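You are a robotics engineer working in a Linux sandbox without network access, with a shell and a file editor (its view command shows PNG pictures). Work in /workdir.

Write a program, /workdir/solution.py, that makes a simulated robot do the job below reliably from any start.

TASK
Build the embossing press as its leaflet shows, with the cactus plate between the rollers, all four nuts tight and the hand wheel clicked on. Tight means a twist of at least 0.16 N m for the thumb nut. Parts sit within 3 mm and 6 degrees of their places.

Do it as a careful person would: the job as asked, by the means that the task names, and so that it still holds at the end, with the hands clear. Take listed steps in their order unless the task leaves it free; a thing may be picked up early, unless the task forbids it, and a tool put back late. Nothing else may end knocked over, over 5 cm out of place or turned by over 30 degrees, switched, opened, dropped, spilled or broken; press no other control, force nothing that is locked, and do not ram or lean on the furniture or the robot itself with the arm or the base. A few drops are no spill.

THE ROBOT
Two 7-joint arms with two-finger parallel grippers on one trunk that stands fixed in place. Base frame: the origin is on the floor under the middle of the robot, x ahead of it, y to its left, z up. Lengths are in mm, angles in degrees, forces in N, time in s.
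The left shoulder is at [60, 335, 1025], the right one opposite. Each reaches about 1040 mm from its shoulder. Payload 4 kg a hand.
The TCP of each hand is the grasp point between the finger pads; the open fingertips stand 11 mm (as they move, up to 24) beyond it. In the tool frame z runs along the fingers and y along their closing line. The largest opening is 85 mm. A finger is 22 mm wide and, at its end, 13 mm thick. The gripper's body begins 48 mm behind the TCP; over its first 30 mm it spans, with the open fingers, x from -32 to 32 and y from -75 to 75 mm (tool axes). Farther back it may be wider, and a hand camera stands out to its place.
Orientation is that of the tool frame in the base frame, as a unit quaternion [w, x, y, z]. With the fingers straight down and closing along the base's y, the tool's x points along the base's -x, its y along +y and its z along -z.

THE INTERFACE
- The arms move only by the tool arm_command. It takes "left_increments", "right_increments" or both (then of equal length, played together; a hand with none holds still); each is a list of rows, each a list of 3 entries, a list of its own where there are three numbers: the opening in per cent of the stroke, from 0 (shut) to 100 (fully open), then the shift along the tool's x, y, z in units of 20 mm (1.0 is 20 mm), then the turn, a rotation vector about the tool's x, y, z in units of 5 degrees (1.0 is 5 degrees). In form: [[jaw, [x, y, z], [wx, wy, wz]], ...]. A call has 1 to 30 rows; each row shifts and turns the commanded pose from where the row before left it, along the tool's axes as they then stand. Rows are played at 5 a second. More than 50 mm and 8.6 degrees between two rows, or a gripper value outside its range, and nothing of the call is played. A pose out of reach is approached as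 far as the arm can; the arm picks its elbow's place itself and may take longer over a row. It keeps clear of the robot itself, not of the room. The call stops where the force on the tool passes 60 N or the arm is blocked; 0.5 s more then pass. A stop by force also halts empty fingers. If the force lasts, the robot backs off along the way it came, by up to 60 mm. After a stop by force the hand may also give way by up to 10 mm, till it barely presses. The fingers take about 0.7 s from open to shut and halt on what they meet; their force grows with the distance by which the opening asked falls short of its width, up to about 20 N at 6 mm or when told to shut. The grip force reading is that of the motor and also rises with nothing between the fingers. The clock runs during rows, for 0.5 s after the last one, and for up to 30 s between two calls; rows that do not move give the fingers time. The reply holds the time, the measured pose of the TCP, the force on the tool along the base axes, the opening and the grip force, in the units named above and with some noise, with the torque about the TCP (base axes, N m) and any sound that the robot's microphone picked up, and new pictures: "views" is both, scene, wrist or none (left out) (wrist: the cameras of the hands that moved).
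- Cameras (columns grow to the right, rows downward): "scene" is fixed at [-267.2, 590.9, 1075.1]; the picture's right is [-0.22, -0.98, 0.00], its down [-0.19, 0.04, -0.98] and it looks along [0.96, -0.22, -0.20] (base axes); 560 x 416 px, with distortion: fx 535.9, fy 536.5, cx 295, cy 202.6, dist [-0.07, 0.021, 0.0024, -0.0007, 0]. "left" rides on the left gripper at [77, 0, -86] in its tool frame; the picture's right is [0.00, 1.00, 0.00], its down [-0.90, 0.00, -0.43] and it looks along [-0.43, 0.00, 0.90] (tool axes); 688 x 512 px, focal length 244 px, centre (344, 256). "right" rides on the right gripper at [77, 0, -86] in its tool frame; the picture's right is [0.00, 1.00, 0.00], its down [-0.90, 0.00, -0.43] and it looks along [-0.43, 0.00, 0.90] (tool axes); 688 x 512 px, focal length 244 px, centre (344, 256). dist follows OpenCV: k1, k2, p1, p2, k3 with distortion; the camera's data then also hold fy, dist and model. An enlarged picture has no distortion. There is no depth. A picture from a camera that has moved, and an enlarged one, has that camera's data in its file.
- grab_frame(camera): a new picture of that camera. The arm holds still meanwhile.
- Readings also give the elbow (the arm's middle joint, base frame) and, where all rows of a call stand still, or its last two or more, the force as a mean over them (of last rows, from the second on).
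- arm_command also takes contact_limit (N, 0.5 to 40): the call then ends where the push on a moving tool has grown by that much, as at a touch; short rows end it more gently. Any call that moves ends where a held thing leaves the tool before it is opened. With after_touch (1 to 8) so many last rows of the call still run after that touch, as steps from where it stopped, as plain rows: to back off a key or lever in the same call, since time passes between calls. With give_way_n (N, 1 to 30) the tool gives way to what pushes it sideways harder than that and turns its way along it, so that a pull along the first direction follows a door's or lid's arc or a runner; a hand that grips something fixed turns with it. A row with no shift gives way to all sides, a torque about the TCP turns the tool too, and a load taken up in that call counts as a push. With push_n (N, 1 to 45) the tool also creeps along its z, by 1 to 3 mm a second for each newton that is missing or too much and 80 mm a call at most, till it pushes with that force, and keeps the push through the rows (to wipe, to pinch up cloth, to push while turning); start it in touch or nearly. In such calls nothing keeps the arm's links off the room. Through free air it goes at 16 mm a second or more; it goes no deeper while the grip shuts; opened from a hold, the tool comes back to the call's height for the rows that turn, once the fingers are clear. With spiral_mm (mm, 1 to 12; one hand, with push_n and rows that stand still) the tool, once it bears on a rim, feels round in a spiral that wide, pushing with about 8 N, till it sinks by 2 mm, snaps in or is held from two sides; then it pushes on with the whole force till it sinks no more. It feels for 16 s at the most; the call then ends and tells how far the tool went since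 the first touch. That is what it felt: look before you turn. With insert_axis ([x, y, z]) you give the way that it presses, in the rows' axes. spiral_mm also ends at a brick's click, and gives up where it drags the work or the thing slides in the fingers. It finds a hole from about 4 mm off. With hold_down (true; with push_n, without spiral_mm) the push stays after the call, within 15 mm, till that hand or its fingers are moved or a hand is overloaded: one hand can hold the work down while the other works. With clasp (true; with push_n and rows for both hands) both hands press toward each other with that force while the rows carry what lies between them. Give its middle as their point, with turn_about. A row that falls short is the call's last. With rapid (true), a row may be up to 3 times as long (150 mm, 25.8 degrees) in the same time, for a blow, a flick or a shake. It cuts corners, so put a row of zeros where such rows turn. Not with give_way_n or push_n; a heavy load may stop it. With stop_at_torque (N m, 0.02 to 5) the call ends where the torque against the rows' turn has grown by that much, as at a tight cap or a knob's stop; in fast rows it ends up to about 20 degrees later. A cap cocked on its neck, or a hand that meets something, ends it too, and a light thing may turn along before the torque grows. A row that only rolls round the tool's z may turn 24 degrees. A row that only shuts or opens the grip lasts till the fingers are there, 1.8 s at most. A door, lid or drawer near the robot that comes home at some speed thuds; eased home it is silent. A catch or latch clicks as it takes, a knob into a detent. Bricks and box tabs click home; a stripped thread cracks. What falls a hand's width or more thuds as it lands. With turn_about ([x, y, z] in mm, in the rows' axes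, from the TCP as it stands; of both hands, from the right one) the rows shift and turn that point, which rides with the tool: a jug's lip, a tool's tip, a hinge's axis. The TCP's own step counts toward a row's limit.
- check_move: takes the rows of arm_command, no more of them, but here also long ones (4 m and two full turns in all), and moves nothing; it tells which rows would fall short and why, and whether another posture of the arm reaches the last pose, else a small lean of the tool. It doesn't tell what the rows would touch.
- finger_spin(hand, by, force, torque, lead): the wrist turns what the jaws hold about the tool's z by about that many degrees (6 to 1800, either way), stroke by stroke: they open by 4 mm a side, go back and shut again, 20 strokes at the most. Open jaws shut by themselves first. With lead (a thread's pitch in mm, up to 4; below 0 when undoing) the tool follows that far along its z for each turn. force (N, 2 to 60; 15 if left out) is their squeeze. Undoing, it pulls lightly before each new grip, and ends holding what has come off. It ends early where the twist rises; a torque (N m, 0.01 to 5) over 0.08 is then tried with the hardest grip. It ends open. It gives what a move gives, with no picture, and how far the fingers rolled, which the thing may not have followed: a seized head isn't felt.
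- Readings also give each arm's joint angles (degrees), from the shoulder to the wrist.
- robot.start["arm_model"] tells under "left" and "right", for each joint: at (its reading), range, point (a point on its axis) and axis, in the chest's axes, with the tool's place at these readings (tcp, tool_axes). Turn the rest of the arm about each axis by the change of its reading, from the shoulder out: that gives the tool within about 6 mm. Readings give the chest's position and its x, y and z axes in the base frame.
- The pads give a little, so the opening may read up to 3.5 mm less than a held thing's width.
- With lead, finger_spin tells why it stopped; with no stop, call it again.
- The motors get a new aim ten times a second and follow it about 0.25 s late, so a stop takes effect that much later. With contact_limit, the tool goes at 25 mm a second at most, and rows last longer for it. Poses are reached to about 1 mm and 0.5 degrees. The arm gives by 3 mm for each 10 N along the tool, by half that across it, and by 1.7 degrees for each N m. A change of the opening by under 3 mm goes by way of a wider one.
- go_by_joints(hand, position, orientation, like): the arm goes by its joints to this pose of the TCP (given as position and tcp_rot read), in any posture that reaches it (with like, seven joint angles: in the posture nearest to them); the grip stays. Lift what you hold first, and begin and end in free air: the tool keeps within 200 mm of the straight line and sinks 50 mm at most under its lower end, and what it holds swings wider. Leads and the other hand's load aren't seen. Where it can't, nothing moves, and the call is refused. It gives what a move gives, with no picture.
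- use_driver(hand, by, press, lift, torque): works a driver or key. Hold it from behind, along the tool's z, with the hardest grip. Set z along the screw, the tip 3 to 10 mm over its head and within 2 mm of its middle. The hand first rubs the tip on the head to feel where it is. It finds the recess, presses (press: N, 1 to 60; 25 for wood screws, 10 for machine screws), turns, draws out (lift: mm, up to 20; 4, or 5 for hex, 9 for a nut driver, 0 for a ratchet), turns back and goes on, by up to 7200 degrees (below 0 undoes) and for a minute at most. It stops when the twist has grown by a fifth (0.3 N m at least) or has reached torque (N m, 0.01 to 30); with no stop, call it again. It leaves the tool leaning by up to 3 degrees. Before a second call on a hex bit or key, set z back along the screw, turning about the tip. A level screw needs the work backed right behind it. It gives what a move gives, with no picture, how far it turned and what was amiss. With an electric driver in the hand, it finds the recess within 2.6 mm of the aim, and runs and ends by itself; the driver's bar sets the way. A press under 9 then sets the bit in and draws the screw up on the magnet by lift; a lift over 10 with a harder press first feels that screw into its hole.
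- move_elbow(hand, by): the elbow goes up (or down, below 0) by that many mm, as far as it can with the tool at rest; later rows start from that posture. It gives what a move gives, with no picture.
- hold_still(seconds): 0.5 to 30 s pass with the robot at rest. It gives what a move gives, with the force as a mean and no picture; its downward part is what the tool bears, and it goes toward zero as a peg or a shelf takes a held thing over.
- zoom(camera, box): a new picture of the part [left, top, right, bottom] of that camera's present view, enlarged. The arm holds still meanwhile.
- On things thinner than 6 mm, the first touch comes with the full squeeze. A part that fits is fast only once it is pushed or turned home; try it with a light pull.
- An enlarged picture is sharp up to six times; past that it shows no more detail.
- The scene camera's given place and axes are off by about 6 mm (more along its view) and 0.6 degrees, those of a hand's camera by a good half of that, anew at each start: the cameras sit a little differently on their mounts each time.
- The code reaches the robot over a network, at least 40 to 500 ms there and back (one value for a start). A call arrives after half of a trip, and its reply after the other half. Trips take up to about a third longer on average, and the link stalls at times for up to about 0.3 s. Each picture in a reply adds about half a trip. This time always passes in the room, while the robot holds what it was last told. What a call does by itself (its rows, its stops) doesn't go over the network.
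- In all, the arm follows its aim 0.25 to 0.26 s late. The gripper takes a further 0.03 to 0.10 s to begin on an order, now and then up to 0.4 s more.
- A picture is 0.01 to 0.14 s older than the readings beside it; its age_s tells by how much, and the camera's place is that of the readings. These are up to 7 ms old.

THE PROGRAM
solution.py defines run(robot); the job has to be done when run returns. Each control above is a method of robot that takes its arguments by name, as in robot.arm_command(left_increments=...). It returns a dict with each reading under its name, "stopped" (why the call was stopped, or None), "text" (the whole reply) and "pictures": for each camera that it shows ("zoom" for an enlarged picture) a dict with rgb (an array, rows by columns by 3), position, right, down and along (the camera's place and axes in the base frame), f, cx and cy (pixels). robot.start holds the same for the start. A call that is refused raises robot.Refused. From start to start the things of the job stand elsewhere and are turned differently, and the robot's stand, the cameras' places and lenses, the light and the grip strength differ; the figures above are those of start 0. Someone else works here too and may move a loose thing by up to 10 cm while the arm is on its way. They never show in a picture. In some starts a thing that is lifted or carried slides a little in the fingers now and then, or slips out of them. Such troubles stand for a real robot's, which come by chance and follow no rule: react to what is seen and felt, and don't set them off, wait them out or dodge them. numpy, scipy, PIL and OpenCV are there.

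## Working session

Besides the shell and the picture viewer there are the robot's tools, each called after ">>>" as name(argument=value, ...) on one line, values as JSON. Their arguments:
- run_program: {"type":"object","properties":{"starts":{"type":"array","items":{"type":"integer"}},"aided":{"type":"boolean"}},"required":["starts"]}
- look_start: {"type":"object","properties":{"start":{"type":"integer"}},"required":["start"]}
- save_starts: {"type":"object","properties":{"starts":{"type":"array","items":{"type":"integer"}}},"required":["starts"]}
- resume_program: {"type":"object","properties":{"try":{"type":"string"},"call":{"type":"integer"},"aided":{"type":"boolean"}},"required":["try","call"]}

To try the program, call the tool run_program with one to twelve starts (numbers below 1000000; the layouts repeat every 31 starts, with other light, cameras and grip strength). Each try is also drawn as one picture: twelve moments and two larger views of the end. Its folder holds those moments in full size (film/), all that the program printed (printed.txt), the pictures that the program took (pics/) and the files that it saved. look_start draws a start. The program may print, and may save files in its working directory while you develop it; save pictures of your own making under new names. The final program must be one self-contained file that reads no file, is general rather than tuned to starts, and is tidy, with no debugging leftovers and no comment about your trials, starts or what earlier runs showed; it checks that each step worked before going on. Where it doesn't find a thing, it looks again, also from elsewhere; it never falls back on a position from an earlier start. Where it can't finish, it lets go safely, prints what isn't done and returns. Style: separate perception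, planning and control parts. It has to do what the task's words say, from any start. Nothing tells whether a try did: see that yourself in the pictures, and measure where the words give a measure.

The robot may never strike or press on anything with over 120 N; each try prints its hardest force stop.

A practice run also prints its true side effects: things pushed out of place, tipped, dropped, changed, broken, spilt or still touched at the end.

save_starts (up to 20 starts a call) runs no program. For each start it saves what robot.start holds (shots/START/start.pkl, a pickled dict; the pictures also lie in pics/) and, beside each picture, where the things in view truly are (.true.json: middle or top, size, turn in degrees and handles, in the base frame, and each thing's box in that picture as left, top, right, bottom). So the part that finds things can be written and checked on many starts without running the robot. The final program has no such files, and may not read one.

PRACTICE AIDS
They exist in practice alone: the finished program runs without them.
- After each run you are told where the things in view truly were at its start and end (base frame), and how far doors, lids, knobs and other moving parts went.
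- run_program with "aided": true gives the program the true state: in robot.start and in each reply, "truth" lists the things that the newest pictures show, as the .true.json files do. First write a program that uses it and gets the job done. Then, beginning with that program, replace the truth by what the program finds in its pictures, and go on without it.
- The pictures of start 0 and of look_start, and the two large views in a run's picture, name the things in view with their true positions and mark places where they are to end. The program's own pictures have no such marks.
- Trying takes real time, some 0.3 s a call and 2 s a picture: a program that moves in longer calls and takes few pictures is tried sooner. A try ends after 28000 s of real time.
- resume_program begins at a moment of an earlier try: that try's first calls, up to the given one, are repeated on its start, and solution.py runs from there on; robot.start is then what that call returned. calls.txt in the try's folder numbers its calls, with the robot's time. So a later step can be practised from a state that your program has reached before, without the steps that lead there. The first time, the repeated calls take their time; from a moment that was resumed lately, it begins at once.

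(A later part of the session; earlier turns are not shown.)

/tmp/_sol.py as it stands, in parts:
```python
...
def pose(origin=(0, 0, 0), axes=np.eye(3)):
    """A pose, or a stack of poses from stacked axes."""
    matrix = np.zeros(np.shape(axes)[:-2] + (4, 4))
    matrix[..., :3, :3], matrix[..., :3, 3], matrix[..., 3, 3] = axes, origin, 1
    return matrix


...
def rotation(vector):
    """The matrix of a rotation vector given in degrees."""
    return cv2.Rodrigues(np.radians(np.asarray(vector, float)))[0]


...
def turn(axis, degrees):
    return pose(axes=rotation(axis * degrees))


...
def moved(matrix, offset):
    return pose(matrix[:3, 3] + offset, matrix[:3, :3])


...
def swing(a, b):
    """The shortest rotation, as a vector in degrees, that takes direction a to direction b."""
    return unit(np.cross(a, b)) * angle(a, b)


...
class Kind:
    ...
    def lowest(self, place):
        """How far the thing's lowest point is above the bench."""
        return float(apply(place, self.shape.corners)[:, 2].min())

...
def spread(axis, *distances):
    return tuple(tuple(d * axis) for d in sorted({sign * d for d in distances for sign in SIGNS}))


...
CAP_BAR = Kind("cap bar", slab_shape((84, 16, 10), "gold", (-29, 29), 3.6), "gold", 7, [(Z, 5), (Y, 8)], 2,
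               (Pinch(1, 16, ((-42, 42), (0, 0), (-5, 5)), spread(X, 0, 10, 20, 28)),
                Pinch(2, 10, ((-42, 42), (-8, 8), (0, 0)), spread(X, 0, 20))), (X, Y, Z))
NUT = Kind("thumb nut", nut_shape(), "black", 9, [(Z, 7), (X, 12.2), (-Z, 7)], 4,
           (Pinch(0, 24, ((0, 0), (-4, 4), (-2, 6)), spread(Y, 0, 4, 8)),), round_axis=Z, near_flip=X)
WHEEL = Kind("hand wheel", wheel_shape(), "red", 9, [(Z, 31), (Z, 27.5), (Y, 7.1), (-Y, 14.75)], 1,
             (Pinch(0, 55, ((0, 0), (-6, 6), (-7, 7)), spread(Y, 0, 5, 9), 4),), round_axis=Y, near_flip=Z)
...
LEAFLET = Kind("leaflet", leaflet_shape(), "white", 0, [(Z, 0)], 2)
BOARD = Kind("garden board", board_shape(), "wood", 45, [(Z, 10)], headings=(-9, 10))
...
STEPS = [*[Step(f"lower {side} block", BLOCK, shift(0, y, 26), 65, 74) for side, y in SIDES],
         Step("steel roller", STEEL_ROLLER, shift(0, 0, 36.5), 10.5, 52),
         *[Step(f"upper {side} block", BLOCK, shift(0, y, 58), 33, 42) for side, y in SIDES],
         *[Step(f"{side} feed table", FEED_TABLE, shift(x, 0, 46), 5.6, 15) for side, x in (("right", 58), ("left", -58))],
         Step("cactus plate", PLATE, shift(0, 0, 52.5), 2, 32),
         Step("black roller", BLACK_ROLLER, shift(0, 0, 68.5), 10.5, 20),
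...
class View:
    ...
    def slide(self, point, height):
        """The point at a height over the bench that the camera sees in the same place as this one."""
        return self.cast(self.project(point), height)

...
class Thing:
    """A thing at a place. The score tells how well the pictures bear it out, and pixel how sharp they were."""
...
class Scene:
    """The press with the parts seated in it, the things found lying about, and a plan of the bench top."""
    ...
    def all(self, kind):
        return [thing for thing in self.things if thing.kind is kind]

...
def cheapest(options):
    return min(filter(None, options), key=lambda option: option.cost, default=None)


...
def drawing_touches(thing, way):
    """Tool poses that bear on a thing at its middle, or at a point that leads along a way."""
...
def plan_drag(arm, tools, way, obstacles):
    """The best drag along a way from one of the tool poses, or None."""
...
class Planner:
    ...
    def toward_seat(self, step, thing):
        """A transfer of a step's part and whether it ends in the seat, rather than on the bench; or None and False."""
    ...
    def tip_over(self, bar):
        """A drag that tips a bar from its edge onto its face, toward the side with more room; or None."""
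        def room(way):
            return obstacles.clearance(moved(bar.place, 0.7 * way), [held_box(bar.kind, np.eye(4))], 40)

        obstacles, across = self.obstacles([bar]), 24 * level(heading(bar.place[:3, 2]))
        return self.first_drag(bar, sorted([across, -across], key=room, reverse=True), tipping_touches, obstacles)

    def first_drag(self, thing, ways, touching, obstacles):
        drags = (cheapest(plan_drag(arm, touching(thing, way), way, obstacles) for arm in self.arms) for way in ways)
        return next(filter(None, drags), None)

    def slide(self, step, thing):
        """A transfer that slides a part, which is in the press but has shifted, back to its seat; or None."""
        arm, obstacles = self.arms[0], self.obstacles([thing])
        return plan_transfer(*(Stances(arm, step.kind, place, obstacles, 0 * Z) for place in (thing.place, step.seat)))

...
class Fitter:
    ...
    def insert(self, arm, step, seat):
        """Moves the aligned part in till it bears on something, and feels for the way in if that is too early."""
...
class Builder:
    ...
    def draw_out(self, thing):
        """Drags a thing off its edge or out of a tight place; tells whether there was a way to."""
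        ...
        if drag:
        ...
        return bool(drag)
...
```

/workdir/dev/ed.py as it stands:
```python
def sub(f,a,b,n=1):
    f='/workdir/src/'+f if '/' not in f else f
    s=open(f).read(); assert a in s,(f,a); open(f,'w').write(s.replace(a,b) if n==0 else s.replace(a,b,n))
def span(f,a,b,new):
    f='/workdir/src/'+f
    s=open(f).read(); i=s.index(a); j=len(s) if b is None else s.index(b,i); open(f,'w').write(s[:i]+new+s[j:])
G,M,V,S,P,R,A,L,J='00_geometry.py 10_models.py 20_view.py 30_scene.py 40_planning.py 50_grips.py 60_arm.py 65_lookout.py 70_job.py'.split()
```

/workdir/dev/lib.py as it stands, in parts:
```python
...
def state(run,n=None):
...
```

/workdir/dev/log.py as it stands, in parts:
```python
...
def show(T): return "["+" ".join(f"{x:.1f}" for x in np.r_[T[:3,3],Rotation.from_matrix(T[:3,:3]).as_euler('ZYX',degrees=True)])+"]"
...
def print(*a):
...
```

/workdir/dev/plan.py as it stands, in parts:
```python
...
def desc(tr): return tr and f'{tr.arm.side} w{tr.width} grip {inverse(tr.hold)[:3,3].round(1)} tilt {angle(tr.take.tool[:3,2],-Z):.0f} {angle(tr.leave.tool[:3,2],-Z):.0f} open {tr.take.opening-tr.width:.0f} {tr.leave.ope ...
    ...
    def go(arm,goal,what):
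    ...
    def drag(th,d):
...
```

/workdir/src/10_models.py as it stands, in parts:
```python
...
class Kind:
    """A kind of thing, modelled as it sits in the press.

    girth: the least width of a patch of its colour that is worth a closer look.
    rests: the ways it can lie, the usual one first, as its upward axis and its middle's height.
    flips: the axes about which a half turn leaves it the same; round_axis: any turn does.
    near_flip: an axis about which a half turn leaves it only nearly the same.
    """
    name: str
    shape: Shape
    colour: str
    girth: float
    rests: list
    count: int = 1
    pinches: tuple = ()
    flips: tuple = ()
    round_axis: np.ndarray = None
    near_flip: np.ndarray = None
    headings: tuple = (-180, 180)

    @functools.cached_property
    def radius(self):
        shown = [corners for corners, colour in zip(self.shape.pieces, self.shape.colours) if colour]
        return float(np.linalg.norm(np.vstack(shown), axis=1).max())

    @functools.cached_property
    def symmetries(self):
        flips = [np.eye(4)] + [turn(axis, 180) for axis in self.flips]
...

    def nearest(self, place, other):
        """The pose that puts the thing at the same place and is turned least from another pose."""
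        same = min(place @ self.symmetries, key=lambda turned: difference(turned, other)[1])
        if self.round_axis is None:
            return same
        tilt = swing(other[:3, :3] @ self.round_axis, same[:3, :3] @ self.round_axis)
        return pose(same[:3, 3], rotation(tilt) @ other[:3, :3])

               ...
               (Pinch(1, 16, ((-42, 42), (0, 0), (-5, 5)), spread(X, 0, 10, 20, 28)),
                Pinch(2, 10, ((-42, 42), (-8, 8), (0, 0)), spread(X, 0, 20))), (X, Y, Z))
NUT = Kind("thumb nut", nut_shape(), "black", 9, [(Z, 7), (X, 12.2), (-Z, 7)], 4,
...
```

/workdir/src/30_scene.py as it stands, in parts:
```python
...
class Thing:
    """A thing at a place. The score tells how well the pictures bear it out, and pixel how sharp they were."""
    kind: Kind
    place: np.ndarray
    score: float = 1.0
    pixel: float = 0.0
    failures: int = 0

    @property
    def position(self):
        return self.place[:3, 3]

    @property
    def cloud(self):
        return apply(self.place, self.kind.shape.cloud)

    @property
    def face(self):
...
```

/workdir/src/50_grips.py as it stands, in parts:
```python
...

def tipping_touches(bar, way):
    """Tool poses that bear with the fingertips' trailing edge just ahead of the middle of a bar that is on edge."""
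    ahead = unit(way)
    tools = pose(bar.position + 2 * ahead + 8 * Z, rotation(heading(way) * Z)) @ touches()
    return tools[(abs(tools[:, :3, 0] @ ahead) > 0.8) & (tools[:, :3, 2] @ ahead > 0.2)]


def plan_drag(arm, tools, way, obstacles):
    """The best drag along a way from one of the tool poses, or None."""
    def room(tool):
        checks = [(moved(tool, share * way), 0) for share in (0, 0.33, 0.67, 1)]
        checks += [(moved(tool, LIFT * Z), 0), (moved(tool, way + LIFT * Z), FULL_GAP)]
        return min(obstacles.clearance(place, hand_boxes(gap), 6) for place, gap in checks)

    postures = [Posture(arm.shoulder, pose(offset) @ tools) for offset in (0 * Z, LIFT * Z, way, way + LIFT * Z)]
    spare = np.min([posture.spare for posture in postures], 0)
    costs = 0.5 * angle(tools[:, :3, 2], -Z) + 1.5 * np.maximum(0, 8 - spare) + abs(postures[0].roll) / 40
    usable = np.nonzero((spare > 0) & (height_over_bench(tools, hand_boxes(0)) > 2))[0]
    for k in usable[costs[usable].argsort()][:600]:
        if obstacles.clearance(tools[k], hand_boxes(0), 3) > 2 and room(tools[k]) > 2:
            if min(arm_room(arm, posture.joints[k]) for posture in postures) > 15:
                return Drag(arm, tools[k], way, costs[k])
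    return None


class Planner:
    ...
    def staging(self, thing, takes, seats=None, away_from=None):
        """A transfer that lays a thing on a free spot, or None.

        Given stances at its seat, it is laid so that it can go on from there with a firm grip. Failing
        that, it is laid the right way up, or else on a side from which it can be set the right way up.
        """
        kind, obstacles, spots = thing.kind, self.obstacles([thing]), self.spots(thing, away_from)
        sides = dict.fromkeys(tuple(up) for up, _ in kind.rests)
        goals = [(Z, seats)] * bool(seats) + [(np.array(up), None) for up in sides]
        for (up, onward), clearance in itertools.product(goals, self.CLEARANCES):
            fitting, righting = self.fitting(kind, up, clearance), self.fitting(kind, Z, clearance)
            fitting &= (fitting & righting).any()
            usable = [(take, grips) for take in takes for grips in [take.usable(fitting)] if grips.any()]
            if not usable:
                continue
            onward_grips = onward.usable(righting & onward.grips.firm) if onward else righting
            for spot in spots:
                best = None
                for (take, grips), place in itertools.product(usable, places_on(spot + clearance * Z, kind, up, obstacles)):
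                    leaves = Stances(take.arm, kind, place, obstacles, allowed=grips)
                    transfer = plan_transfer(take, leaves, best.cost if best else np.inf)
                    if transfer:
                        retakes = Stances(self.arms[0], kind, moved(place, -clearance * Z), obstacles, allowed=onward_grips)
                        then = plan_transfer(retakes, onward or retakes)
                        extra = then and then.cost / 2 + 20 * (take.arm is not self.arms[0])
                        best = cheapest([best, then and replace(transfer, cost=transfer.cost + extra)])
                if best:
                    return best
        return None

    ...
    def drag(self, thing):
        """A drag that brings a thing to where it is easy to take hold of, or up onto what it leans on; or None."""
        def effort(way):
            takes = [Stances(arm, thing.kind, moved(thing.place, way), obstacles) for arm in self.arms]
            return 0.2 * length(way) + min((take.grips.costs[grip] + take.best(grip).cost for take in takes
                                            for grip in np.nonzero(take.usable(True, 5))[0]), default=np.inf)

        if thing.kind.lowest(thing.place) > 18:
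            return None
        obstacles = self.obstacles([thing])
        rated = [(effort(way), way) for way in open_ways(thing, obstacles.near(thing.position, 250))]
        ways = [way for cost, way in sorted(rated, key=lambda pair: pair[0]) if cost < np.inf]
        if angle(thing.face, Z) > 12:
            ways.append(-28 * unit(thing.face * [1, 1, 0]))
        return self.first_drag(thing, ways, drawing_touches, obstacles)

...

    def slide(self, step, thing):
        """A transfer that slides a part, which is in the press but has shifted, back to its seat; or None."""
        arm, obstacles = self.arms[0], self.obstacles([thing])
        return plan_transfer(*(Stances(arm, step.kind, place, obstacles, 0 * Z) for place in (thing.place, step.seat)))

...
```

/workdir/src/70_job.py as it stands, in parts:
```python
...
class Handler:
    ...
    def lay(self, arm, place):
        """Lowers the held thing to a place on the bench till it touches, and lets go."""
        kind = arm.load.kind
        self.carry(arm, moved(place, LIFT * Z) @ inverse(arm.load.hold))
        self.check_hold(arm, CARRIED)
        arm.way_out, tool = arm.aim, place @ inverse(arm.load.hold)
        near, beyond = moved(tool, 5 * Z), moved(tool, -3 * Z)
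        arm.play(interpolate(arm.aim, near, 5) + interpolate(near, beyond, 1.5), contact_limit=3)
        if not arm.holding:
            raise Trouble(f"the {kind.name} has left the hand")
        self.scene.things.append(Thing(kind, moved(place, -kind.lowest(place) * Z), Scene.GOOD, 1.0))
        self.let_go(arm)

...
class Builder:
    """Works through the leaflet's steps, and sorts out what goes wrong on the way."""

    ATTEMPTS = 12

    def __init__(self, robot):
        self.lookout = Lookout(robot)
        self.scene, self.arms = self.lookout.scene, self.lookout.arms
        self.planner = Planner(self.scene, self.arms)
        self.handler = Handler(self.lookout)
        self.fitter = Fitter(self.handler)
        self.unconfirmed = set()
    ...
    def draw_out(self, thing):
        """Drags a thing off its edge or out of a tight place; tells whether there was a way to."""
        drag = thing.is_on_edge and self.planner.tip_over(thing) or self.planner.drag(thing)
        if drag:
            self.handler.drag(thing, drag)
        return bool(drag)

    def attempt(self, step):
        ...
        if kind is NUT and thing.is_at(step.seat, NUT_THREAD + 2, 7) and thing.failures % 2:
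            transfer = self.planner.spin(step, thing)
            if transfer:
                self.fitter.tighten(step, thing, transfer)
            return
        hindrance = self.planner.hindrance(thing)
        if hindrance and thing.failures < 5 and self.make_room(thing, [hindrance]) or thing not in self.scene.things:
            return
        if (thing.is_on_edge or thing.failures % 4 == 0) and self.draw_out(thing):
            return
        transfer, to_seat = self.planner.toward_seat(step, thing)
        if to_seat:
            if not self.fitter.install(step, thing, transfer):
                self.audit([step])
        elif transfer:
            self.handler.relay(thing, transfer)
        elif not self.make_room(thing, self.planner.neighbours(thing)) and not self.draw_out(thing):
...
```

```bash
cd /workdir && grep -A3 "^TRANSFER" runs/026_start133/log.txt | grep -c . ; awk '/^TRANSFER/{p=1} p&&/^route/{n++; if(n==2){print; n=0;p=0}} /^TRANSFER/{n=0; print substr($0,1,150)}' runs/026_start133/log.txt | head -40; cat src/00_geometry.py | head -120
```

```text
79
TRANSFER left [-0.0 0.0 27.0 180.0 0.0 180.0] [-130.8 -53.4 43.0 59.5 0.0 180.0] [0.0 40.0 53.0 -0.0 0.0 180.0] [ 0.  0. 30.] 35 35 10.9008427729383
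route [-129.4 -53.9 157.9 59.5 0.2 180.0] [0.6 41.0 157.9 -0.3 -0.4 -179.9] [0.6 41.0 126.7 -0.3 -0.4 -179.9]
TRANSFER left [-0.0 0.0 27.0 180.0 0.0 180.0] [176.9 -81.0 43.0 -13.4 0.2 -179.9] [0.0 -40.0 53.0 -0.0 0.0 180.0] [ 0.  0. 30.] 35 35 8.45380569706663
route [174.9 -80.5 158.0 -13.0 0.5 -179.9] [-0.3 -38.9 158.0 -0.2 -0.3 179.7] [-0.3 -38.9 126.7 -0.2 -0.3 179.7]
TRANSFER left [0.0 -0.0 -20.6 90.0 0.0 0.0] [-211.7 -40.8 41.5 94.5 0.3 180.0] [-0.0 -0.0 57.1 90.0 0.0 180.0] [ 0.  0. 30.] 42 35 9.233687984955232
route [-1.1 -1.1 156.4 89.4 0.0 180.0] [-1.1 -1.1 109.0 89.4 0.0 180.0]
TRANSFER left [-0.0 0.0 20.0 180.0 0.0 180.0] [180.8 -10.0 36.0 50.0 0.1 180.0] [0.0 40.0 78.0 -0.0 0.0 180.0] [ 0.  0. 30.] 35 35 6.243455840047632
route [181.9 -11.2 150.8 49.8 0.4 -179.9] [-1.1 41.0 150.8 -0.3 -0.2 179.8] [-1.1 41.0 119.9 -0.3 -0.2 179.8]
TRANSFER left [-0.0 0.0 20.0 180.0 0.0 180.0] [220.4 47.5 36.0 55.3 -0.1 -179.9] [0.0 -40.0 78.0 -0.0 0.0 180.0] [ 0.  0. 30.] 35 35 6.249236450718515
route [-0.2 -39.0 150.9 -0.4 -0.2 180.0] [-0.2 -39.0 120.0 -0.4 -0.2 180.0]
TRANSFER left [0.0 0.0 -18.7 0.0 0.0 0.0] [195.6 -43.8 21.8 0.1 -0.1 179.9] [58.0 0.0 64.7 0.0 0.0 180.0] [ 0.  0. 30.] 70 70 4.698600122431685
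route [196.3 -45.9 76.3 -0.2 0.2 179.9] [57.2 1.1 79.8 -0.3 -0.2 179.9]
TRANSFER left [0.0 0.0 -18.7 0.0 0.0 0.0] [197.1 -44.6 21.8 119.9 -0.1 -179.9] [-58.0 0.0 64.7 0.0 0.0 180.0] [ 0.  0. 30.] 70 70 6.025730846483829
route [197.1 -43.0 136.3 120.1 0.2 -180.0] [-58.9 1.0 136.3 -0.5 -0.4 180.0] [-58.9 1.0 78.9 -0.5 -0.4 180.0]
TRANSFER left [-58.0 0.0 19.1 0.0 0.0 180.0] [-63.8 114.9 38.3 1.9 0.2 179.8] [-58.0 0.0 71.6 0.0 0.0 180.0] [ 0.  0. 30.] 68 68 45.31032517529994
route [-62.8 114.6 153.3 1.8 0.4 179.9] [-58.5 1.1 153.3 -0.6 0.2 179.8] [-58.5 1.1 104.1 -0.6 0.2 179.8]
TRANSFER left [0.0 -0.0 -20.6 -90.0 0.0 0.0] [-277.6 -45.5 41.5 94.4 0.1 180.0] [0.0 0.0 89.1 90.0 0.0 180.0] [ 0.  0. 30.] 42 42 6.236276160223607
route [-1.1 -0.1 156.2 89.1 -0.7 -180.0] [-1.1 -0.1 108.6 89.1 -0.7 -180.0]
TRANSFER left [28.0 0.0 -24.1 0.0 0.0 0.0] [-240.2 77.4 29.1 29.2 0.0 -179.9] [28.0 40.0 104.1 0.0 0.0 180.0] [ 0.  0. 30.] 32 32 24.928017421922384
route [-239.0 75.8 144.1 29.3 0.2 -179.9] [29.0 41.0 131.6 -1.1 -0.4 179.8]
TRANSFER left [28.0 0.0 -24.1 0.0 0.0 0.0] [292.7 -83.1 29.2 180.0 -0.1 -179.9] [28.0 -40.0 104.1 0.0 0.0 180.0] [ 0.  0. 30.] 32 32 27.01858974674689
route [290.4 -81.4 109.1 -180.0 0.0 -179.9] [28.4 -38.8 132.4 -0.3 -0.1 179.9]
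TRANSFER left [0.0 0.0 22.7 90.0 0.0 180.0] [-297.8 137.4 29.7 89.5 0.1 179.9] [-29.0 40.0 114.7 60.0 0.0 180.0] [ 0.  0. 30.] 40 40 0.982878751845204
route [-297.3 137.9 109.3 89.5 -0.1 179.8] [-30.0 40.5 134.3 60.0 -0.0 179.8]
TRANSFER left [0.0 0.0 22.7 90.0 0.0 180.0] [-245.3 140.8 29.7 89.0 0.0 179.9] [29.0 40.0 114.7 60.0 0.0 180.0] [ 0.  0. 30.] 40 40 0.5670491484184348
route [-244.7 140.7 109.4 89.0 -0.0 179.9] [28.3 41.0 134.0 60.0 -0.0 180.0]
TRANSFER left [0.0 0.0 22.7 90.0 0.0 180.0] [-362.8 154.3 29.7 104.7 -0.0 180.0] [-29.0 -40.0 114.7 60.0 0.0 180.0] [ 0.  0. 30.] 40 40 0.428309957606
route [-362.8 156.1 84.4 104.7 -0.0 179.9] [-29.7 -39.4 133.8 60.0 -0.1 -179.7]
TRANSFER left [0.0 0.0 22.7 90.0 0.0 180.0] [118.6 -88.6 29.7 45.0 0.0 -180.0] [29.0 -40.0 114.7 60.0 0.0 180.0] [ 0.  0. 30.] 40 40 1.483663218652184
route [119.5 -89.5 144.3 45.0 -0.0 -180.0] [28.4 -38.7 133.8 60.0 -0.0 179.8]
TRANSFER left [0.0 -1.8 -13.4 90.0 7.5 0.0] [275.7 116.6 44.0 104.0 -7.2 164.9] [-0.0 -72.5 49.9 90.0 -7.5 180.0] [ 0.  0. 30.] 71 71 42.7342670543551
route [32.5 -79.9 149.1 66.1 -11.7 -171.5] [8.1 -82.9 103.5 81.7 -5.6 179.5] [-9.5 -107.1 78.2 86.0 -14.0 -178.8] [-1.0 -96.7 48.5 89.8 -7.9 -180.0]
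"""Builds the embossing press of the leaflet with a two-armed robot.

The file has five parts: geometry, the models of the things, perception, planning and control.
Lengths are in mm and angles in degrees. A pose is a 4 x 4 matrix. Once the press's frame has been
found, all is given in its axes: x to the right as seen from its front, y to its back and z up from
the bench top.
"""
import collections
import functools
import itertools
from dataclasses import dataclass, replace

import cv2
import numpy as np
from scipy.spatial import ConvexHull
from scipy.spatial.transform import Rotation

# ======================================================================================
# Geometry
# ======================================================================================

X, Y, Z = np.eye(3)
SIGNS = (1, -1)


def unit(vectors):
    return vectors / (np.linalg.norm(vectors, axis=-1, keepdims=True) + 1e-12)


def length(vector):
    return float(np.linalg.norm(vector))


def pose(origin=(0, 0, 0), axes=np.eye(3)):
    """A pose, or a stack of poses from stacked axes."""
    matrix = np.zeros(np.shape(axes)[:-2] + (4, 4))
    matrix[..., :3, :3], matrix[..., :3, 3], matrix[..., 3, 3] = axes, origin, 1
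    return matrix


def shift(x=0.0, y=0.0, z=0.0):
    return pose((x, y, z))


def rotation(vector):
    """The matrix of a rotation vector given in degrees."""
    return cv2.Rodrigues(np.radians(np.asarray(vector, float)))[0]


def rotation_vector(matrix):
    return Rotation.from_matrix(matrix[:3, :3]).as_rotvec(degrees=True)


def turn(axis, degrees):
    return pose(axes=rotation(axis * degrees))


def inverse(matrix):
    return pose(-matrix[:3, 3] @ matrix[:3, :3], matrix[:3, :3].T)


def apply(matrix, points):
    return np.asarray(points, float) @ matrix[:3, :3].T + matrix[:3, 3]


def moved(matrix, offset):
    return pose(matrix[:3, 3] + offset, matrix[:3, :3])


def dot(a, b):
    return (a * b).sum(-1)


def arctan(y, x):
    return np.degrees(np.arctan2(y, x))


def angle(a, b):
    return arctan(np.linalg.norm(np.cross(a, b), axis=-1), dot(a, b))


def swing(a, b):
    """The shortest rotation, as a vector in degrees, that takes direction a to direction b."""
    return unit(np.cross(a, b)) * angle(a, b)


def upright(up):
    """A rotation that turns one of a thing's axes upward."""
    return rotation(swing(up, Z) if up[2] > -0.5 else 180 * X)


def heading(vector):
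    return arctan(vector[..., 1], vector[..., 0])


def pointing(direction, camera_side):
    """The tool's axes with the fingers along a direction and the camera toward a side."""
    y = unit(np.cross(direction, camera_side))
    return np.stack([np.cross(y, direction), y, direction], -1)


def level(azimuth):
    radians = np.radians(azimuth)
    return np.stack([np.cos(radians), np.sin(radians), 0 * radians], -1)


def difference(a, b):
    """How far apart two poses are, in mm and in degrees."""
    return length(a[:3, 3] - b[:3, 3]), length(rotation_vector(a[:3, :3].T @ b[:3, :3]))


def between(a, b, share):
    """The pose at a share of the straight way from a to b."""
    step = inverse(a) @ b
    return a @ pose(share * step[:3, 3], rotation(share * rotation_vector(step)))


def interpolate(start, goal, stride, arc=6.0):
    """Evenly spaced poses after start up to goal, no farther apart than the stride and the arc."""
    distance, degrees = difference(start, goal)
```

```bash
cd /workdir && cp -r src /tmp/src_027 && python3 - <<'E'
import sys; sys.path.insert(0,'dev')
from ed import *
# A: topple by letting go at a lean
sub(M,"""    near_flip: an axis about which a half turn leaves it only nearly the same.
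""","""    near_flip: an axis about which a half turn leaves it only nearly the same.
    leans: upward axes with which it falls onto its usual side when it is let go.
""")
sub(M,"""    headings: tuple = (-180, 180)
""","""    leans: tuple = ()
    headings: tuple = (-180, 180)
""")
sub(M,"""    def nearest(self, place, other):""","""    def settled(self, place):
        \"\"\"Where the thing comes to rest if it is let go just over the bench.\"\"\"
        ups = np.vstack([(place @ self.symmetries)[:, :3, :3] @ up for up, _ in self.rests])
        place = pose(place[:3, 3], rotation(swing(ups[ups[:, 2].argmax()], Z)) @ place[:3, :3])
        return moved(place, -self.lowest(place) * Z)

    def nearest(self, place, other):""")
sub(M,"spread(X, 0, 20))), (X, Y, Z))","spread(X, 0, 20))), (X, Y, Z),\n               leans=(rotation(40 * X) @ Z,))")
span(S,"    @property\n    def is_on_edge","    @property\n    def is_suspect","")
span(R,"def tipping_touches","def plan_drag","")
span(R,"        return self.first_drag(thing, ways, drawing","    def slide(self","""        drags = (cheapest(plan_drag(arm, drawing_touches(thing, way), way, obstacles) for arm in self.arms) for way in ways)
        return next(filter(None, drags), None)

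""")
sub(R,"sides = dict.fromkeys(tuple(up) for up, _ in kind.rests)","sides = dict.fromkeys(map(tuple, [up for up, _ in kind.rests] + list(kind.leans)))")
sub(R,"moved(place, -clearance * Z), obstacles, allowed=onward_grips)","kind.settled(place), obstacles, allowed=onward_grips)")
sub(J,"Thing(kind, moved(place, -kind.lowest(place) * Z), Scene.GOOD, 1.0)","Thing(kind, kind.settled(place), Scene.GOOD, 1.0)")
sub(J,"Drags a thing off its edge or out of a tight place","Drags a thing out of a tight place")
sub(J,"drag = thing.is_on_edge and self.planner.tip_over(thing) or self.planner.drag(thing)","drag = self.planner.drag(thing)")
sub(J,"if (thing.is_on_edge or thing.failures % 4 == 0) and self.draw_out(thing):","if thing.failures % 4 == 0 and self.draw_out(thing):")
sub(J,"ATTEMPTS = 12","ATTEMPTS = 20")
E
cat dev/plan.py; python3 dev/ov.py 027 | grep -n "==\|BAR\|clear way" | head -70
```

```text
import sys; sys.path.insert(0,'/workdir/dev')
from lib import *
def desc(tr): return tr and f'{tr.arm.side} w{tr.width} grip {inverse(tr.hold)[:3,3].round(1)} tilt {angle(tr.take.tool[:3,2],-Z):.0f} {angle(tr.leave.tool[:3,2],-Z):.0f} open {tr.take.opening-tr.width:.0f} {tr.leave.opening-tr.width:.0f} cost {tr.cost:.0f} firm {tr.firm} to {show(tr.place).round()}'
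def plan_all(b,verbose=True,routes=True):
    sc=b.scene; T=[time.time()]
    def say(*a):
        print(*a,f'{time.time()-T[0]:.0f}s',flush=True)
    def go(arm,goal,what):
        if routes and not Routes(arm,goal,b.lookout.obstacles()).first(): say('  NO ROUTE',what,show(goal).round())
        arm.aim=goal; arm.joints=Posture(arm.shoulder,goal).joints
    def carry(th,tr,end):
        arm=tr.arm; go(arm,pose(Routes.OPEN_AIR,pointing(-Z,unit((Routes.OPEN_AIR-arm.shoulder[:3,3])*[1,1,0])))if 0 else parking_poses(arm)[0],'park') if 0 else None
        arm.gap=FULL_GAP; go(arm,tr.take.tool@shift(z=-APPROACH),'reach')
        sc.things.remove(th); arm.load=Load(th.kind,tr.hold,tr.width,0); arm.gap=tr.width
        arm.aim=moved(tr.take.tool,tr.lift); arm.joints=Posture(arm.shoulder,arm.aim).joints
        go(arm,end,'carry'); arm.load=None; arm.gap=FULL_GAP
        arm.aim=tr.leave.tool@shift(z=-APPROACH); arm.joints=Posture(arm.shoulder,arm.aim).joints
    def relay(th,tr):
        skew=difference(th.kind.nearest(tr.take.tool@tr.hold,th.place),th.place)[1]
        if verbose or skew>5 or tr.cost>75 or not tr.firm or th.kind is not cur[0].kind: say(' ',cur[0].name,'STAGE',th.kind.name,show(th.place)[[0,1,3]].round(),f'skew {skew:.0f}',desc(tr))
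        carry(th,tr,moved(tr.leave.tool,LIFT*Z)); sc.things.append(Thing(th.kind,moved(tr.place,-th.kind.lowest(tr.place)*Z))); n[0]+=1
    def install(step,th,tr):
        if verbose or tr.cost>75 or not tr.firm or tr.arm is not b.arms[0]: say(' ',step.name,show(th.place)[:2].round(),desc(tr))
        carry(th,tr,moved(tr.leave.tool,-step.standoff*step.way)); sc.seated[step]=Thing(step.kind,step.seat); return True
    def drag(th,d):
        say('  DRAG',th.kind.name,show(th.place).round(),d.arm.side,show(d.tool).round(),d.way.round()); d.arm.gap=0; go(d.arm,moved(d.tool,LIFT*Z),'drag'); th.place=moved(th.place,d.way); d.arm.gap=FULL_GAP
        d.arm.aim=moved(d.tool,d.way+LIFT*Z); d.arm.joints=Posture(d.arm.shoulder,d.arm.aim).joints
    b.handler.drag=drag
    b.lookout.inspect=lambda th:th; b.lookout.hunt=lambda *a:None; b.handler.relay=relay; b.fitter.install=install
    cur=[None]; n=[0]
    for step in b.open_steps():
        cur[0]=step
        for k in range(8):
            try: b.attempt(step)
            except Trouble as e:
                say(' ',step.name,'TROUBLE',e,[show(t.place).round() for t in sc.all(step.kind) if t.failures])
                if not sc.all(step.kind) or min(t.failures for t in sc.all(step.kind))>=len(sc.all(step.kind)): break
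            if step in sc.seated: break
        if step not in sc.seated: say(' ',step.name,'FAILED'); sc.seated[step]=Thing(step.kind,step.seat); sc.things=[t for t in sc.things if not(t.kind is step.kind and t.failures)]
    say('  stagings',n[0])
if __name__=='__main__':
    for a in sys.argv[1:]:
        r,*n=a.split(','); print('==',a); plan_all(state(r,*map(int,n)),False)
1:== 027_start143
15:== 027_start145
38:== 027_start146
46:== 027_start147
67:== 027_start148
68:   upper back block: the left arm finds no clear way 
82:== 027_start149
83:   dev the left arm finds no clear way x4
88:== 027_start150
89:   61 BAR [159 -58 8 -69 0 90] True 
92:   71 BAR [174 -52 8 -69 0 90] True 
95:   81 BAR [194 -44 8 -70 0 90] True 
98:   91 BAR [173 -51 8 -67 0 90] True 
101:   101 BAR [178 -48 5 -69 0 0] False 
124:== 027_start151
127:   82 BAR [228 -28 8 -159 0 90] True 
130:   92 BAR [237 -50 8 -161 0 90] True 
133:   102 BAR [244 -72 8 -162 0 90] True 
136:   112 BAR [253 -95 8 -163 0 90] True 
151:== 027_start155
167:   upper front block: the left arm finds no clear way x3
172:== 027_start156
179:== 027_start157
186:   lower front block: the right arm finds no clear way 
195:== 027_start159
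196:   47 BAR [219 -79 8 -20 0 90] True 
199:   57 BAR [217 -85 5 -21 0 0] False 
```

```bash
cd /workdir && export OMP_NUM_THREADS=1 OPENBLAS_NUM_THREADS=1 && sed -i 's/Thing(th.kind,moved(tr.place,-th.kind.lowest(tr.place)\*Z))/Thing(th.kind,th.kind.settled(tr.place))/' dev/plan.py && cat > /tmp/a1.py <<'E'
import sys; sys.path.insert(0,'/workdir/dev')
from plan import *
for r in sys.argv[1:]:
    b=state(r,60); sc=b.scene; step=[s for s in STEPS if s.kind is CAP_BAR][0]
    sc.seated={s:Thing(s.kind,s.seat) for s in STEPS[:9]}; sc.things=[t for t in sc.things if t.kind in (CAP_BAR,NUT,WHEEL,LEAFLET,BOARD)]
    for bar in sc.all(CAP_BAR):
        old=bar.place; bar.place=CAP_BAR.settled(bar.place@turn(X,90)); t=time.time()
        tr,seat=b.planner.toward_seat(step,bar); print(r,show(bar.place).round(),desc(tr),seat,round(time.time()-t),tr and show(CAP_BAR.settled(tr.place)).round()); bar.place=old
E
python3 /tmp/a1.py 026_start133 026_start163 026_start137 & python3 /tmp/a1.py 026_start134 026_start142 027_start145; wait
```

```text
026_start134 [  96.  -90.    8. -170.   -0.   90.] left w10 grip [ -0.  -30.1   0. ] tilt 0 50 open 16 16 cost 64 firm True to [ 167.  -33.   18. -180.    0. -140.] False 3 [ 167.  -33.    5. -180.    0. -180.]
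026_start134 [-321.  276.    8.  -83.    0.   90.] left w10 grip [ -0.  -30.1   0. ] tilt 0 50 open 20 16 cost 79 firm True to [ 167.  -33.   18. -150.    0. -140.] False 3 [ 167.  -33.    5. -150.    0. -180.]
026_start142 [229. -38.   8. -96.   0.  90.] left w10 grip [ -0.  -30.1   0. ] tilt 0 50 open 16 16 cost 64 firm True to [ 161.  -84.   18. -180.    0. -140.] False 1 [ 161.  -84.    5. -180.    0. -180.]
026_start142 [-317.  -25.    8.  -90.   -0.   90.] left w10 grip [ -0.  -30.1   0. ] tilt 0 50 open 16 16 cost 64 firm True to [ 161.  -84.   18. -150.    0. -140.] False 1 [ 161.  -84.    5. -150.    0. -180.]
026_start133 [321. -83.   8. 180.  -0.  90.] left w10 grip [-20.  -30.1   0. ] tilt 0 50 open 16 16 cost 76 firm True to [ 248.  -27.   18. -120.    0.  -40.] False 3 [ 248.  -27.    5. -120.    0.   -0.]
026_start133 [-265.   64.    8. -151.    0.   90.] left w10 grip [ -0.  -30.1   0. ] tilt 0 50 open 16 16 cost 64 firm True to [ 248.  -27.   18. -180.    0. -140.] False 1 [ 248.  -27.    5. -180.    0. -180.]
026_start163 [ 327.   34.    8. -102.   -0.   90.] right w10 grip [ 20.  -30.1   0. ] tilt 8 50 open 28 16 cost 93 firm True to [ 188.  -66.   18.   30.    0. -140.] False 4 [ 188.  -66.    5.   30.    0. -180.]
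026_start163 [-382.  223.    8.  -84.    0.   90.] None False 17 None
026_start137 [212. -99.   8. -10.  -0.  90.] right w10 grip [ -0.  -30.1   0. ] tilt 8 50 open 12 16 cost 80 firm True to [-142.  -78.   18.  -30.    0.  -40.] False 2 [-142.  -78.    5.  -30.    0.   -0.]
026_start137 [-307.  269.    8. -155.   -0.   90.] right w10 grip [ 20.  -30.1   0. ] tilt 14 50 open 12 16 cost 99 firm True to [-142.  -78.   18.  -30.    0.  -40.] False 12 [-142.  -78.    5.  -30.    0.   -0.]Traceback (most recent call last):
  File "/tmp/a1.py", line 4, in <module>
    b=state(r,60); sc=b.scene; step=[s for s in STEPS if s.kind is CAP_BAR][0]
  File "/workdir/dev/lib.py", line 55, in state
    fs=sorted(glob.glob(rdir(run)+'/state*.pkl'),key=lambda f:int(f.split('state')[-1][:-4])); f=fs[-1] if n is None else [f for f in fs if int(f.split('state')[-1][:-4])<=n][-1]
                                                                                                                          ~~~~~~~~~~~~~~~~~~~~~~~~~~~~~~~~~~~~~~~~~~~~~~~~~~~~^^^^
IndexError: list index out of range
```

```bash
cd /workdir && python3 dev/ov.py 027_start145; python3 dev/ov.py 027_start155;  python3 dev/ov.py 027_start157; python3 dev/ov.py 027_start149
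```

```text
== 027_start145
   140 DEVDROP bearing block [106 -19 104 -172 0 0] -> [127 -20 16 -170 0 0] 
   203 DRAG bearing block left [283 238 59 -3 -14 -153] [ 16 -58   0.  ] 
   208 dragged [ 18 -58    3] [0 0 5.  ] 
   upper back block: the fingers didn't close on the bearing block 
   262 DRAG bearing block left [361 268 54 150 0 135] [-30.   -52   0.  ] 
   269 dragged [-28 -51  -4 ] [0 0 3 ] 
   upper back block: the fingers didn't close on the bearing block 
   upper front block: the fingers didn't close on the bearing block 
   361 DRAG bearing block left [278 204 59 26 -26 -164] [ 15.   -26   0.  ] 
   366 dragged [ 16 -27  -1 ] [0  2  3 ] 
   383 DEVDROP bearing block [246 58 92 163 -1 3] -> [228 134 14 34 -90 -165] 
   448 DEVDROP feed table [-102 17 136 35 0 -180] -> [-138 16 11 -93 0 0] 
   492 DEVDROP feed table [103 32 60 50 0 180] -> [124 43 10 -110 -3 -9] 
   588 DEVDROP black roller [-173 34 76 -11 0 179] -> [-122 70 13 -161 -30 0] 
   thumb nut 1: the thumb nut has left the hand 
   790 SLIP 
   790 DEVDROP thumb nut [146 -78 37 -60 0 0] -> [155 -91 12 -58 -90 180] 
   831 DEVDROP thumb nut [149 -78 37 -60 0 0] 
   841 DOUBT steel roller -> [149 -78 12 117 -90 2] 
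   912 SLIP -> [-29 40 93 180 2 -2] 
   972 DEVDROP thumb nut [173 -87 37 -60 0 0] 
   real 3570 cpu 668 
== 027_start155
   lower back block: the bearing block has left the hand 
   77 DEVDROP bearing block [-16 14 133 -166 0 0] -> [97 -65 16 176 0 0] 
   112 DRAG bearing block left [-11 14 67 90 0 180] [  8 -29   0.  ] 
   118 dragged [  10 -27   0 ] [-1   1  4 ] 
   143 DEVDROP bearing block [-5 -92 78 0 0 0] -> [-5 -91 16 -180 0 0] 
   lower back block: the bearing block is no longer where it was 
   lower front block: the fingers didn't close on the bearing block 
   291 DEVDROP bearing block [58 11 132 -180 0 0] -> [103 74 10 105 0 90] 
   335 DEVDROP bearing block [148 -70 42 -162 -22 8] -> [116 -106 14 -133 -90 -127] 
   359 SLIP -> [139 -97 10 80 0 90] 
   upper front block: the fingers didn't close on the bearing block 
   440 SLIP -> [322 88 16 -42 0 0] 
   474 SLIP -> [254 -55 16 -59 0 0] 
   492 DEVDROP bearing block [34 -32 125 173 0 0] -> [54 -87 10 -161 0 90] 
   520 DEVDROP bearing block [119 -74 65 -68 0 -90] -> [124 -68 10 119 0 90] 
   upper front block: the left arm finds no clear way x3
   584 DRAG bearing block left [125 -67 44 30 0 180] [ 58 -16   0.  ] 
   588 dragged [ 58 -13   0 ] [-1  0   4 ] 
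   603 SLIP -> [159 -70 10 100 0 90] 
   real 2203 cpu 373 
== 027_start157
   131 DEVDROP bearing block [113 6 134 -14 0 0] -> [123 -58 16 -117 0 0] 
   158 DEVDROP bearing block [59 4 135 -55 0 0] -> [347 -50 16 -81 0 0] 
   188 DEVDROP bearing block [237 -56 41 32 0 4] -> [236 -32 10 -141 0 90] 
   212 DEVDROP bearing block [231 -39 53 134 41 16] -> [237 -11 10 139 0 90] 
   244 DEVDROP bearing block [202 -35 40 -22 0 -90] -> [209 -30 10 154 0 90] 
   331 DEVDROP bearing block [168 -31 41 -9 0 -90] -> [170 -10 10 159 0 90] 
   lower front block: the right arm finds no clear way 
   lower front block: the bearing block can't be taken hold of 
   steel roller: the steel roller doesn't go in 
   476 DEVDROP steel roller [127 -60 129 -155 0 -180] -> [152 -36 13 30 -30 0] 
   steel roller: the steel roller doesn't go in 
   585 DEVDROP steel roller [76 -29 131 180 0 -180] -> [148 -35 13 -14 0 0] 
   steel roller: the steel roller doesn't go in 
   636 DEVDROP steel roller [119 -50 129 -157 0 -180] -> [291 -30 13 29 0 0] 
   real 3560 cpu 925 
== 027_start149
   dev the left arm finds no clear way x4
   213 DEVDROP steel roller [-125 -5 85 168 -1 180] -> [-163 14 13 50 30 0] 
   341 DEVDROP feed table [-87 35 131 29 2 180] 
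   left feed table: no feed table can be found x11
   real 2656 cpu 504 
```

```bash
cd /workdir && export OMP_NUM_THREADS=1 OPENBLAS_NUM_THREADS=1 && python3 dev/s.py 027_start145 'upper' 70 | cut -c1-200; grep -A30 "^survey" runs/027_start145/log.txt | grep "^  [a-z]" 
```

```text
197 STEP upper back block 197
198 go_by_joints hardest press of base, trunk or arm so far: 47 N | stops so far: 1
199 go_by_joints hardest press of base, trunk or arm so far: 47 N | stops so far: 1
200 go_by_joints hardest press of base, trunk or arm so far: 47 N | stops so far: 1
202 go_by_joints hardest press of base, trunk or arm so far: 47 N | stops so far: 1
203 inspected [278.7 242.7 16.1 -47.6 -0.1 -0] 0.92
203 DRAG bearing block left [282.7 238.5 58.8 -3.4 -14.5 -153.4] [ 15.53 -57.96   0.  ]
204 arm_command hardest press of base, trunk or arm so far: 47 N | stops so far: 1
205 go_by_joints hardest press of base, trunk or arm so far: 47 N | stops so far: 1
206 go_by_joints hardest press of base, trunk or arm so far: 47 N | stops so far: 1
207 arm_command hardest press of base, trunk or arm so far: 47 N | stops so far: 1
208 arm_command hardest press of base, trunk or arm so far: 47 N | stops so far: 1
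208 dragged [ 18.17 -58.1    2.92] [0.07 0.21 5.  ]
209 arm_command hardest press of base, trunk or arm so far: 47 N | stops so far: 1
210 arm_command hardest press of base, trunk or arm so far: 47 N | stops so far: 1
210 STEP upper back block 210
211 go_by_joints hardest press of base, trunk or arm so far: 47 N | stops so far: 1
213 go_by_joints hardest press of base, trunk or arm so far: 47 N | stops so far: 1
215 go_by_joints hardest press of base, trunk or arm so far: 47 N | stops so far: 1
216 go_by_joints hardest press of base, trunk or arm so far: 47 N | stops so far: 1
218 go_by_joints hardest press of base, trunk or arm so far: 47 N | stops so far: 1
220 go_by_joints hardest press of base, trunk or arm so far: 47 N | stops so far: 1
222 go_by_joints hardest press of base, trunk or arm so far: 47 N | stops so far: 1
224 go_by_joints hardest press of base, trunk or arm so far: 47 N | stops so far: 1
226 go_by_joints hardest press of base, trunk or arm so far: 47 N | stops so far: 1
228 go_by_joints hardest press of base, trunk or arm so far: 47 N | stops so far: 1
230 go_by_joints hardest press of base, trunk or arm so far: 47 N | stops so far: 1
232 go_by_joints hardest press of base, trunk or arm so far: 47 N | stops so far: 1
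233 go_by_joints hardest press of base, trunk or arm so far: 47 N | stops so far: 1
235 go_by_joints hardest press of base, trunk or arm so far: 47 N | stops so far: 1
237 go_by_joints hardest press of base, trunk or arm so far: 47 N | stops so far: 1
239 go_by_joints hardest press of base, trunk or arm so far: 47 N | stops so far: 1
240 STEP upper back block 240
241 go_by_joints hardest press of base, trunk or arm so far: 47 N | stops so far: 1
242 go_by_joints hardest press of base, trunk or arm so far: 47 N | stops so far: 1
243 go_by_joints hardest press of base, trunk or arm so far: 47 N | stops so far: 1
245 go_by_joints hardest press of base, trunk or arm so far: 47 N | stops so far: 1
246 inspected [281.7 203.7 16 -47.1 0 -0.1] 0.92
246 STAGING bearing block left [0 16.2 28.1 -90 -30 180] [276.9 188.3 44.1 72.9 -29.9 -180] [157.1 -92 44.1 120 -30 -180] 40 81.12
247 go_by_joints hardest press of base, trunk or arm so far: 47 N | stops so far: 1
248 go_by_joints hardest press of base, trunk or arm so far: 47 N | stops so far: 1
249 hover [280.6 203.2 16.1 -47 0 -0.1] 0.92 62 (1.20, 0.12)
250 arm_command hardest press of base, trunk or arm so far: 47 N | stops so far: 1
251 arm_command hardest press of base, trunk or arm so far: 47 N | stops so far: 1
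252 arm_command hardest press of base, trunk or arm so far: 47 N | stops so far: 1
253 arm_command hardest press of base, trunk or arm so far: 47 N | stops so far: 1
254 arm_command hardest press of base, trunk or arm so far: 47 N | stops so far: 1
255 arm_command hardest press of base, trunk or arm so far: 47 N | stops so far: 1
256 arm_command hardest press of base, trunk or arm so far: 47 N | stops so far: 1
256 PRINT upper back block: the fingers didn't close on the bearing block
256 STEP upper back block 256
257 arm_command hardest press of base, trunk or arm so far: 47 N | stops so far: 1
258 arm_command hardest press of base, trunk or arm so far: 47 N | stops so far: 1
259 go_by_joints hardest press of base, trunk or arm so far: 47 N | stops so far: 1
261 go_by_joints hardest press of base, trunk or arm so far: 47 N | stops so far: 1
262 inspected [366.8 278.1 16.1 -117 0.1 -0.3] 0.92
262 DRAG bearing block left [360.9 267.7 54.3 150 0 135] [-30.   -51.96   0.  ]
263 arm_command hardest press of base, trunk or arm so far: 47 N | stops so far: 1
264 go_by_joints hardest press of base, trunk or arm so far: 47 N | stops so far: 1
265 go_by_joints hardest press of base, trunk or arm so far: 47 N | stops so far: 1
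266 go_by_joints hardest press of base, trunk or arm so far: 47 N | stops so far: 1
267 go_by_joints hardest press of base, trunk or arm so far: 47 N | stops so far: 1
269 arm_command hardest press of base, trunk or arm so far: 47 N | stops so far: 1
269 dragged [-27.52 -51.49  -4.4 ] [0.49 0.22 3.2 ]
270 arm_command hardest press of base, trunk or arm so far: 47 N | stops so far: 1
271 arm_command hardest press of base, trunk or arm so far: 47 N | stops so far: 1
271 STEP upper back block 271
272 go_by_joints hardest press of base, trunk or arm so far: 47 N | stops so far: 1
274 go_by_joints hardest press of base, trunk or arm so far: 47 N | stops so far: 1
275 go_by_joints hardest press of base, trunk or arm so far: 47 N | stops so far: 1
  leaflet [-1.0 159.4 0.0 0.7 0.0 0.0] 1.00 
  leaflet [-639.0 158.9 -0.0 0.3 0.0 -0.0] 1.00 
  garden board [-409.6 -9.7 10.4 0.1 -0.3 -0.0] 0.57 
  cactus plate [-1.2 113.8 18.9 0.0 0.0 0.4] 0.78 
  hand wheel [265.0 61.4 27.5 -8.3 30.0 -0.0] 0.76 
  black roller [-249.4 21.4 20.8 -16.4 0.0 -0.1] 0.67 
  feed table [140.6 54.4 3.0 -90.9 -0.0 0.0] 0.87 
  feed table [-334.1 198.3 17.3 -104.1 2.9 -0.8] 0.89 
  cap bar [109.1 -93.7 7.0 179.8 -1.1 9.4] 0.91 
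  cap bar [-270.4 272.4 5.0 -108.9 0.0 -0.1] 0.88 
  bearing block [137.3 -49.3 16.0 -86.2 -0.1 0.0] 0.80 
  bearing block [245.2 -43.5 16.0 -159.7 0.1 -0.0] 0.66 
  bearing block [279.4 241.9 16.0 -46.5 0.2 0.0] 0.74 
  bearing block [337.1 209.8 16.0 -117.0 0.1 0.1] 0.73 
  thumb nut [-261.6 175.6 7.0 -180.0 0.1 -0.0] 0.67 
  thumb nut [-343.0 119.0 7.0 -179.9 -0.0 -0.0] 0.71 
  thumb nut [-274.8 116.0 7.0 180.0 0.1 -0.0] 0.66 
  steel roller [-186.0 2.7 21.0 -16.3 15.0 0.0] 0.74
```

```bash
cd /workdir && export OMP_NUM_THREADS=1 OPENBLAS_NUM_THREADS=1 && cat dev/map.py dev/v.py; python3 dev/map.py 027_start145,190; ls runs | awk -F_start '{print $2%31, $0}' | grep "^21 "
```

```text
import sys; sys.path.insert(0,'/workdir/dev')
from lib import *
def plan_view(b,S=0.62):
    sc=b.scene; W,H=int(1000*S),int(560*S); im=np.full((H,W,3),255,np.uint8); T=lambda p:np.c_[(p[...,0].ravel()+560)*S,(380-p[...,1].ravel())*S].astype(np.int32)
    for m,c in((sc.bare,(225,225,225)),(sc.wood,(200,160,100))):
        for u in T(sc.cells[m]): cv2.rectangle(im,tuple(u-1),tuple(u+1),c,-1)
    col=dict(gold=(230,180,0),teal=(0,140,140),black=(0,0,0),steel=(120,120,160),slate=(70,80,110),cream=(150,200,120),red=(220,0,0),wood=(160,110,50),white=(200,200,255))
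    for shape,place in sorted(sc.solids(),key=lambda s:s[1][2,3]):
        for c,k in zip(shape.pieces,shape.colours): cv2.polylines(im,[cv2.convexHull(T(apply(place,c)))],True,col.get(k,(0,200,0)),1)
    cv2.polylines(im,[T(np.array([[-600,BENCH_FRONT],[BENCH_RIGHT,BENCH_FRONT],[BENCH_RIGHT,BENCH_BACK],[-600,BENCH_BACK]]))],False,(0,0,255))
    return im
if __name__=='__main__':
    grid([(a,plan_view(state(a.split(',')[0],*map(int,a.split(',')[1:])))) for a in sys.argv[1:]],2)
import sys; sys.path.insert(0,'/workdir/dev')
from lib import *
V=views(sys.argv[1]); ids=[i for i in V if any(int(a.split('-')[0])<=i<=int(a.split('-')[-1]) for a in sys.argv[2].split(','))]
ov='-n' not in sys.argv; n=len(ids); cols=1 if n==1 else 2 if n in(2,4) else 3 if n<=9 else 4 if n<=12 else 6
sheet([(i,draw(V[i],[(FRAME,np.eye(4))]+[(k.shape,p) for k,p in V[i].items] if ov else [],hand=ov,r=14)) for i in ids],cols=cols,s={1:1.4,2:1.15,3:.85,4:.66,6:.45}[cols],gain=False); print(ids)
21 022_start114
21 027_start145
```

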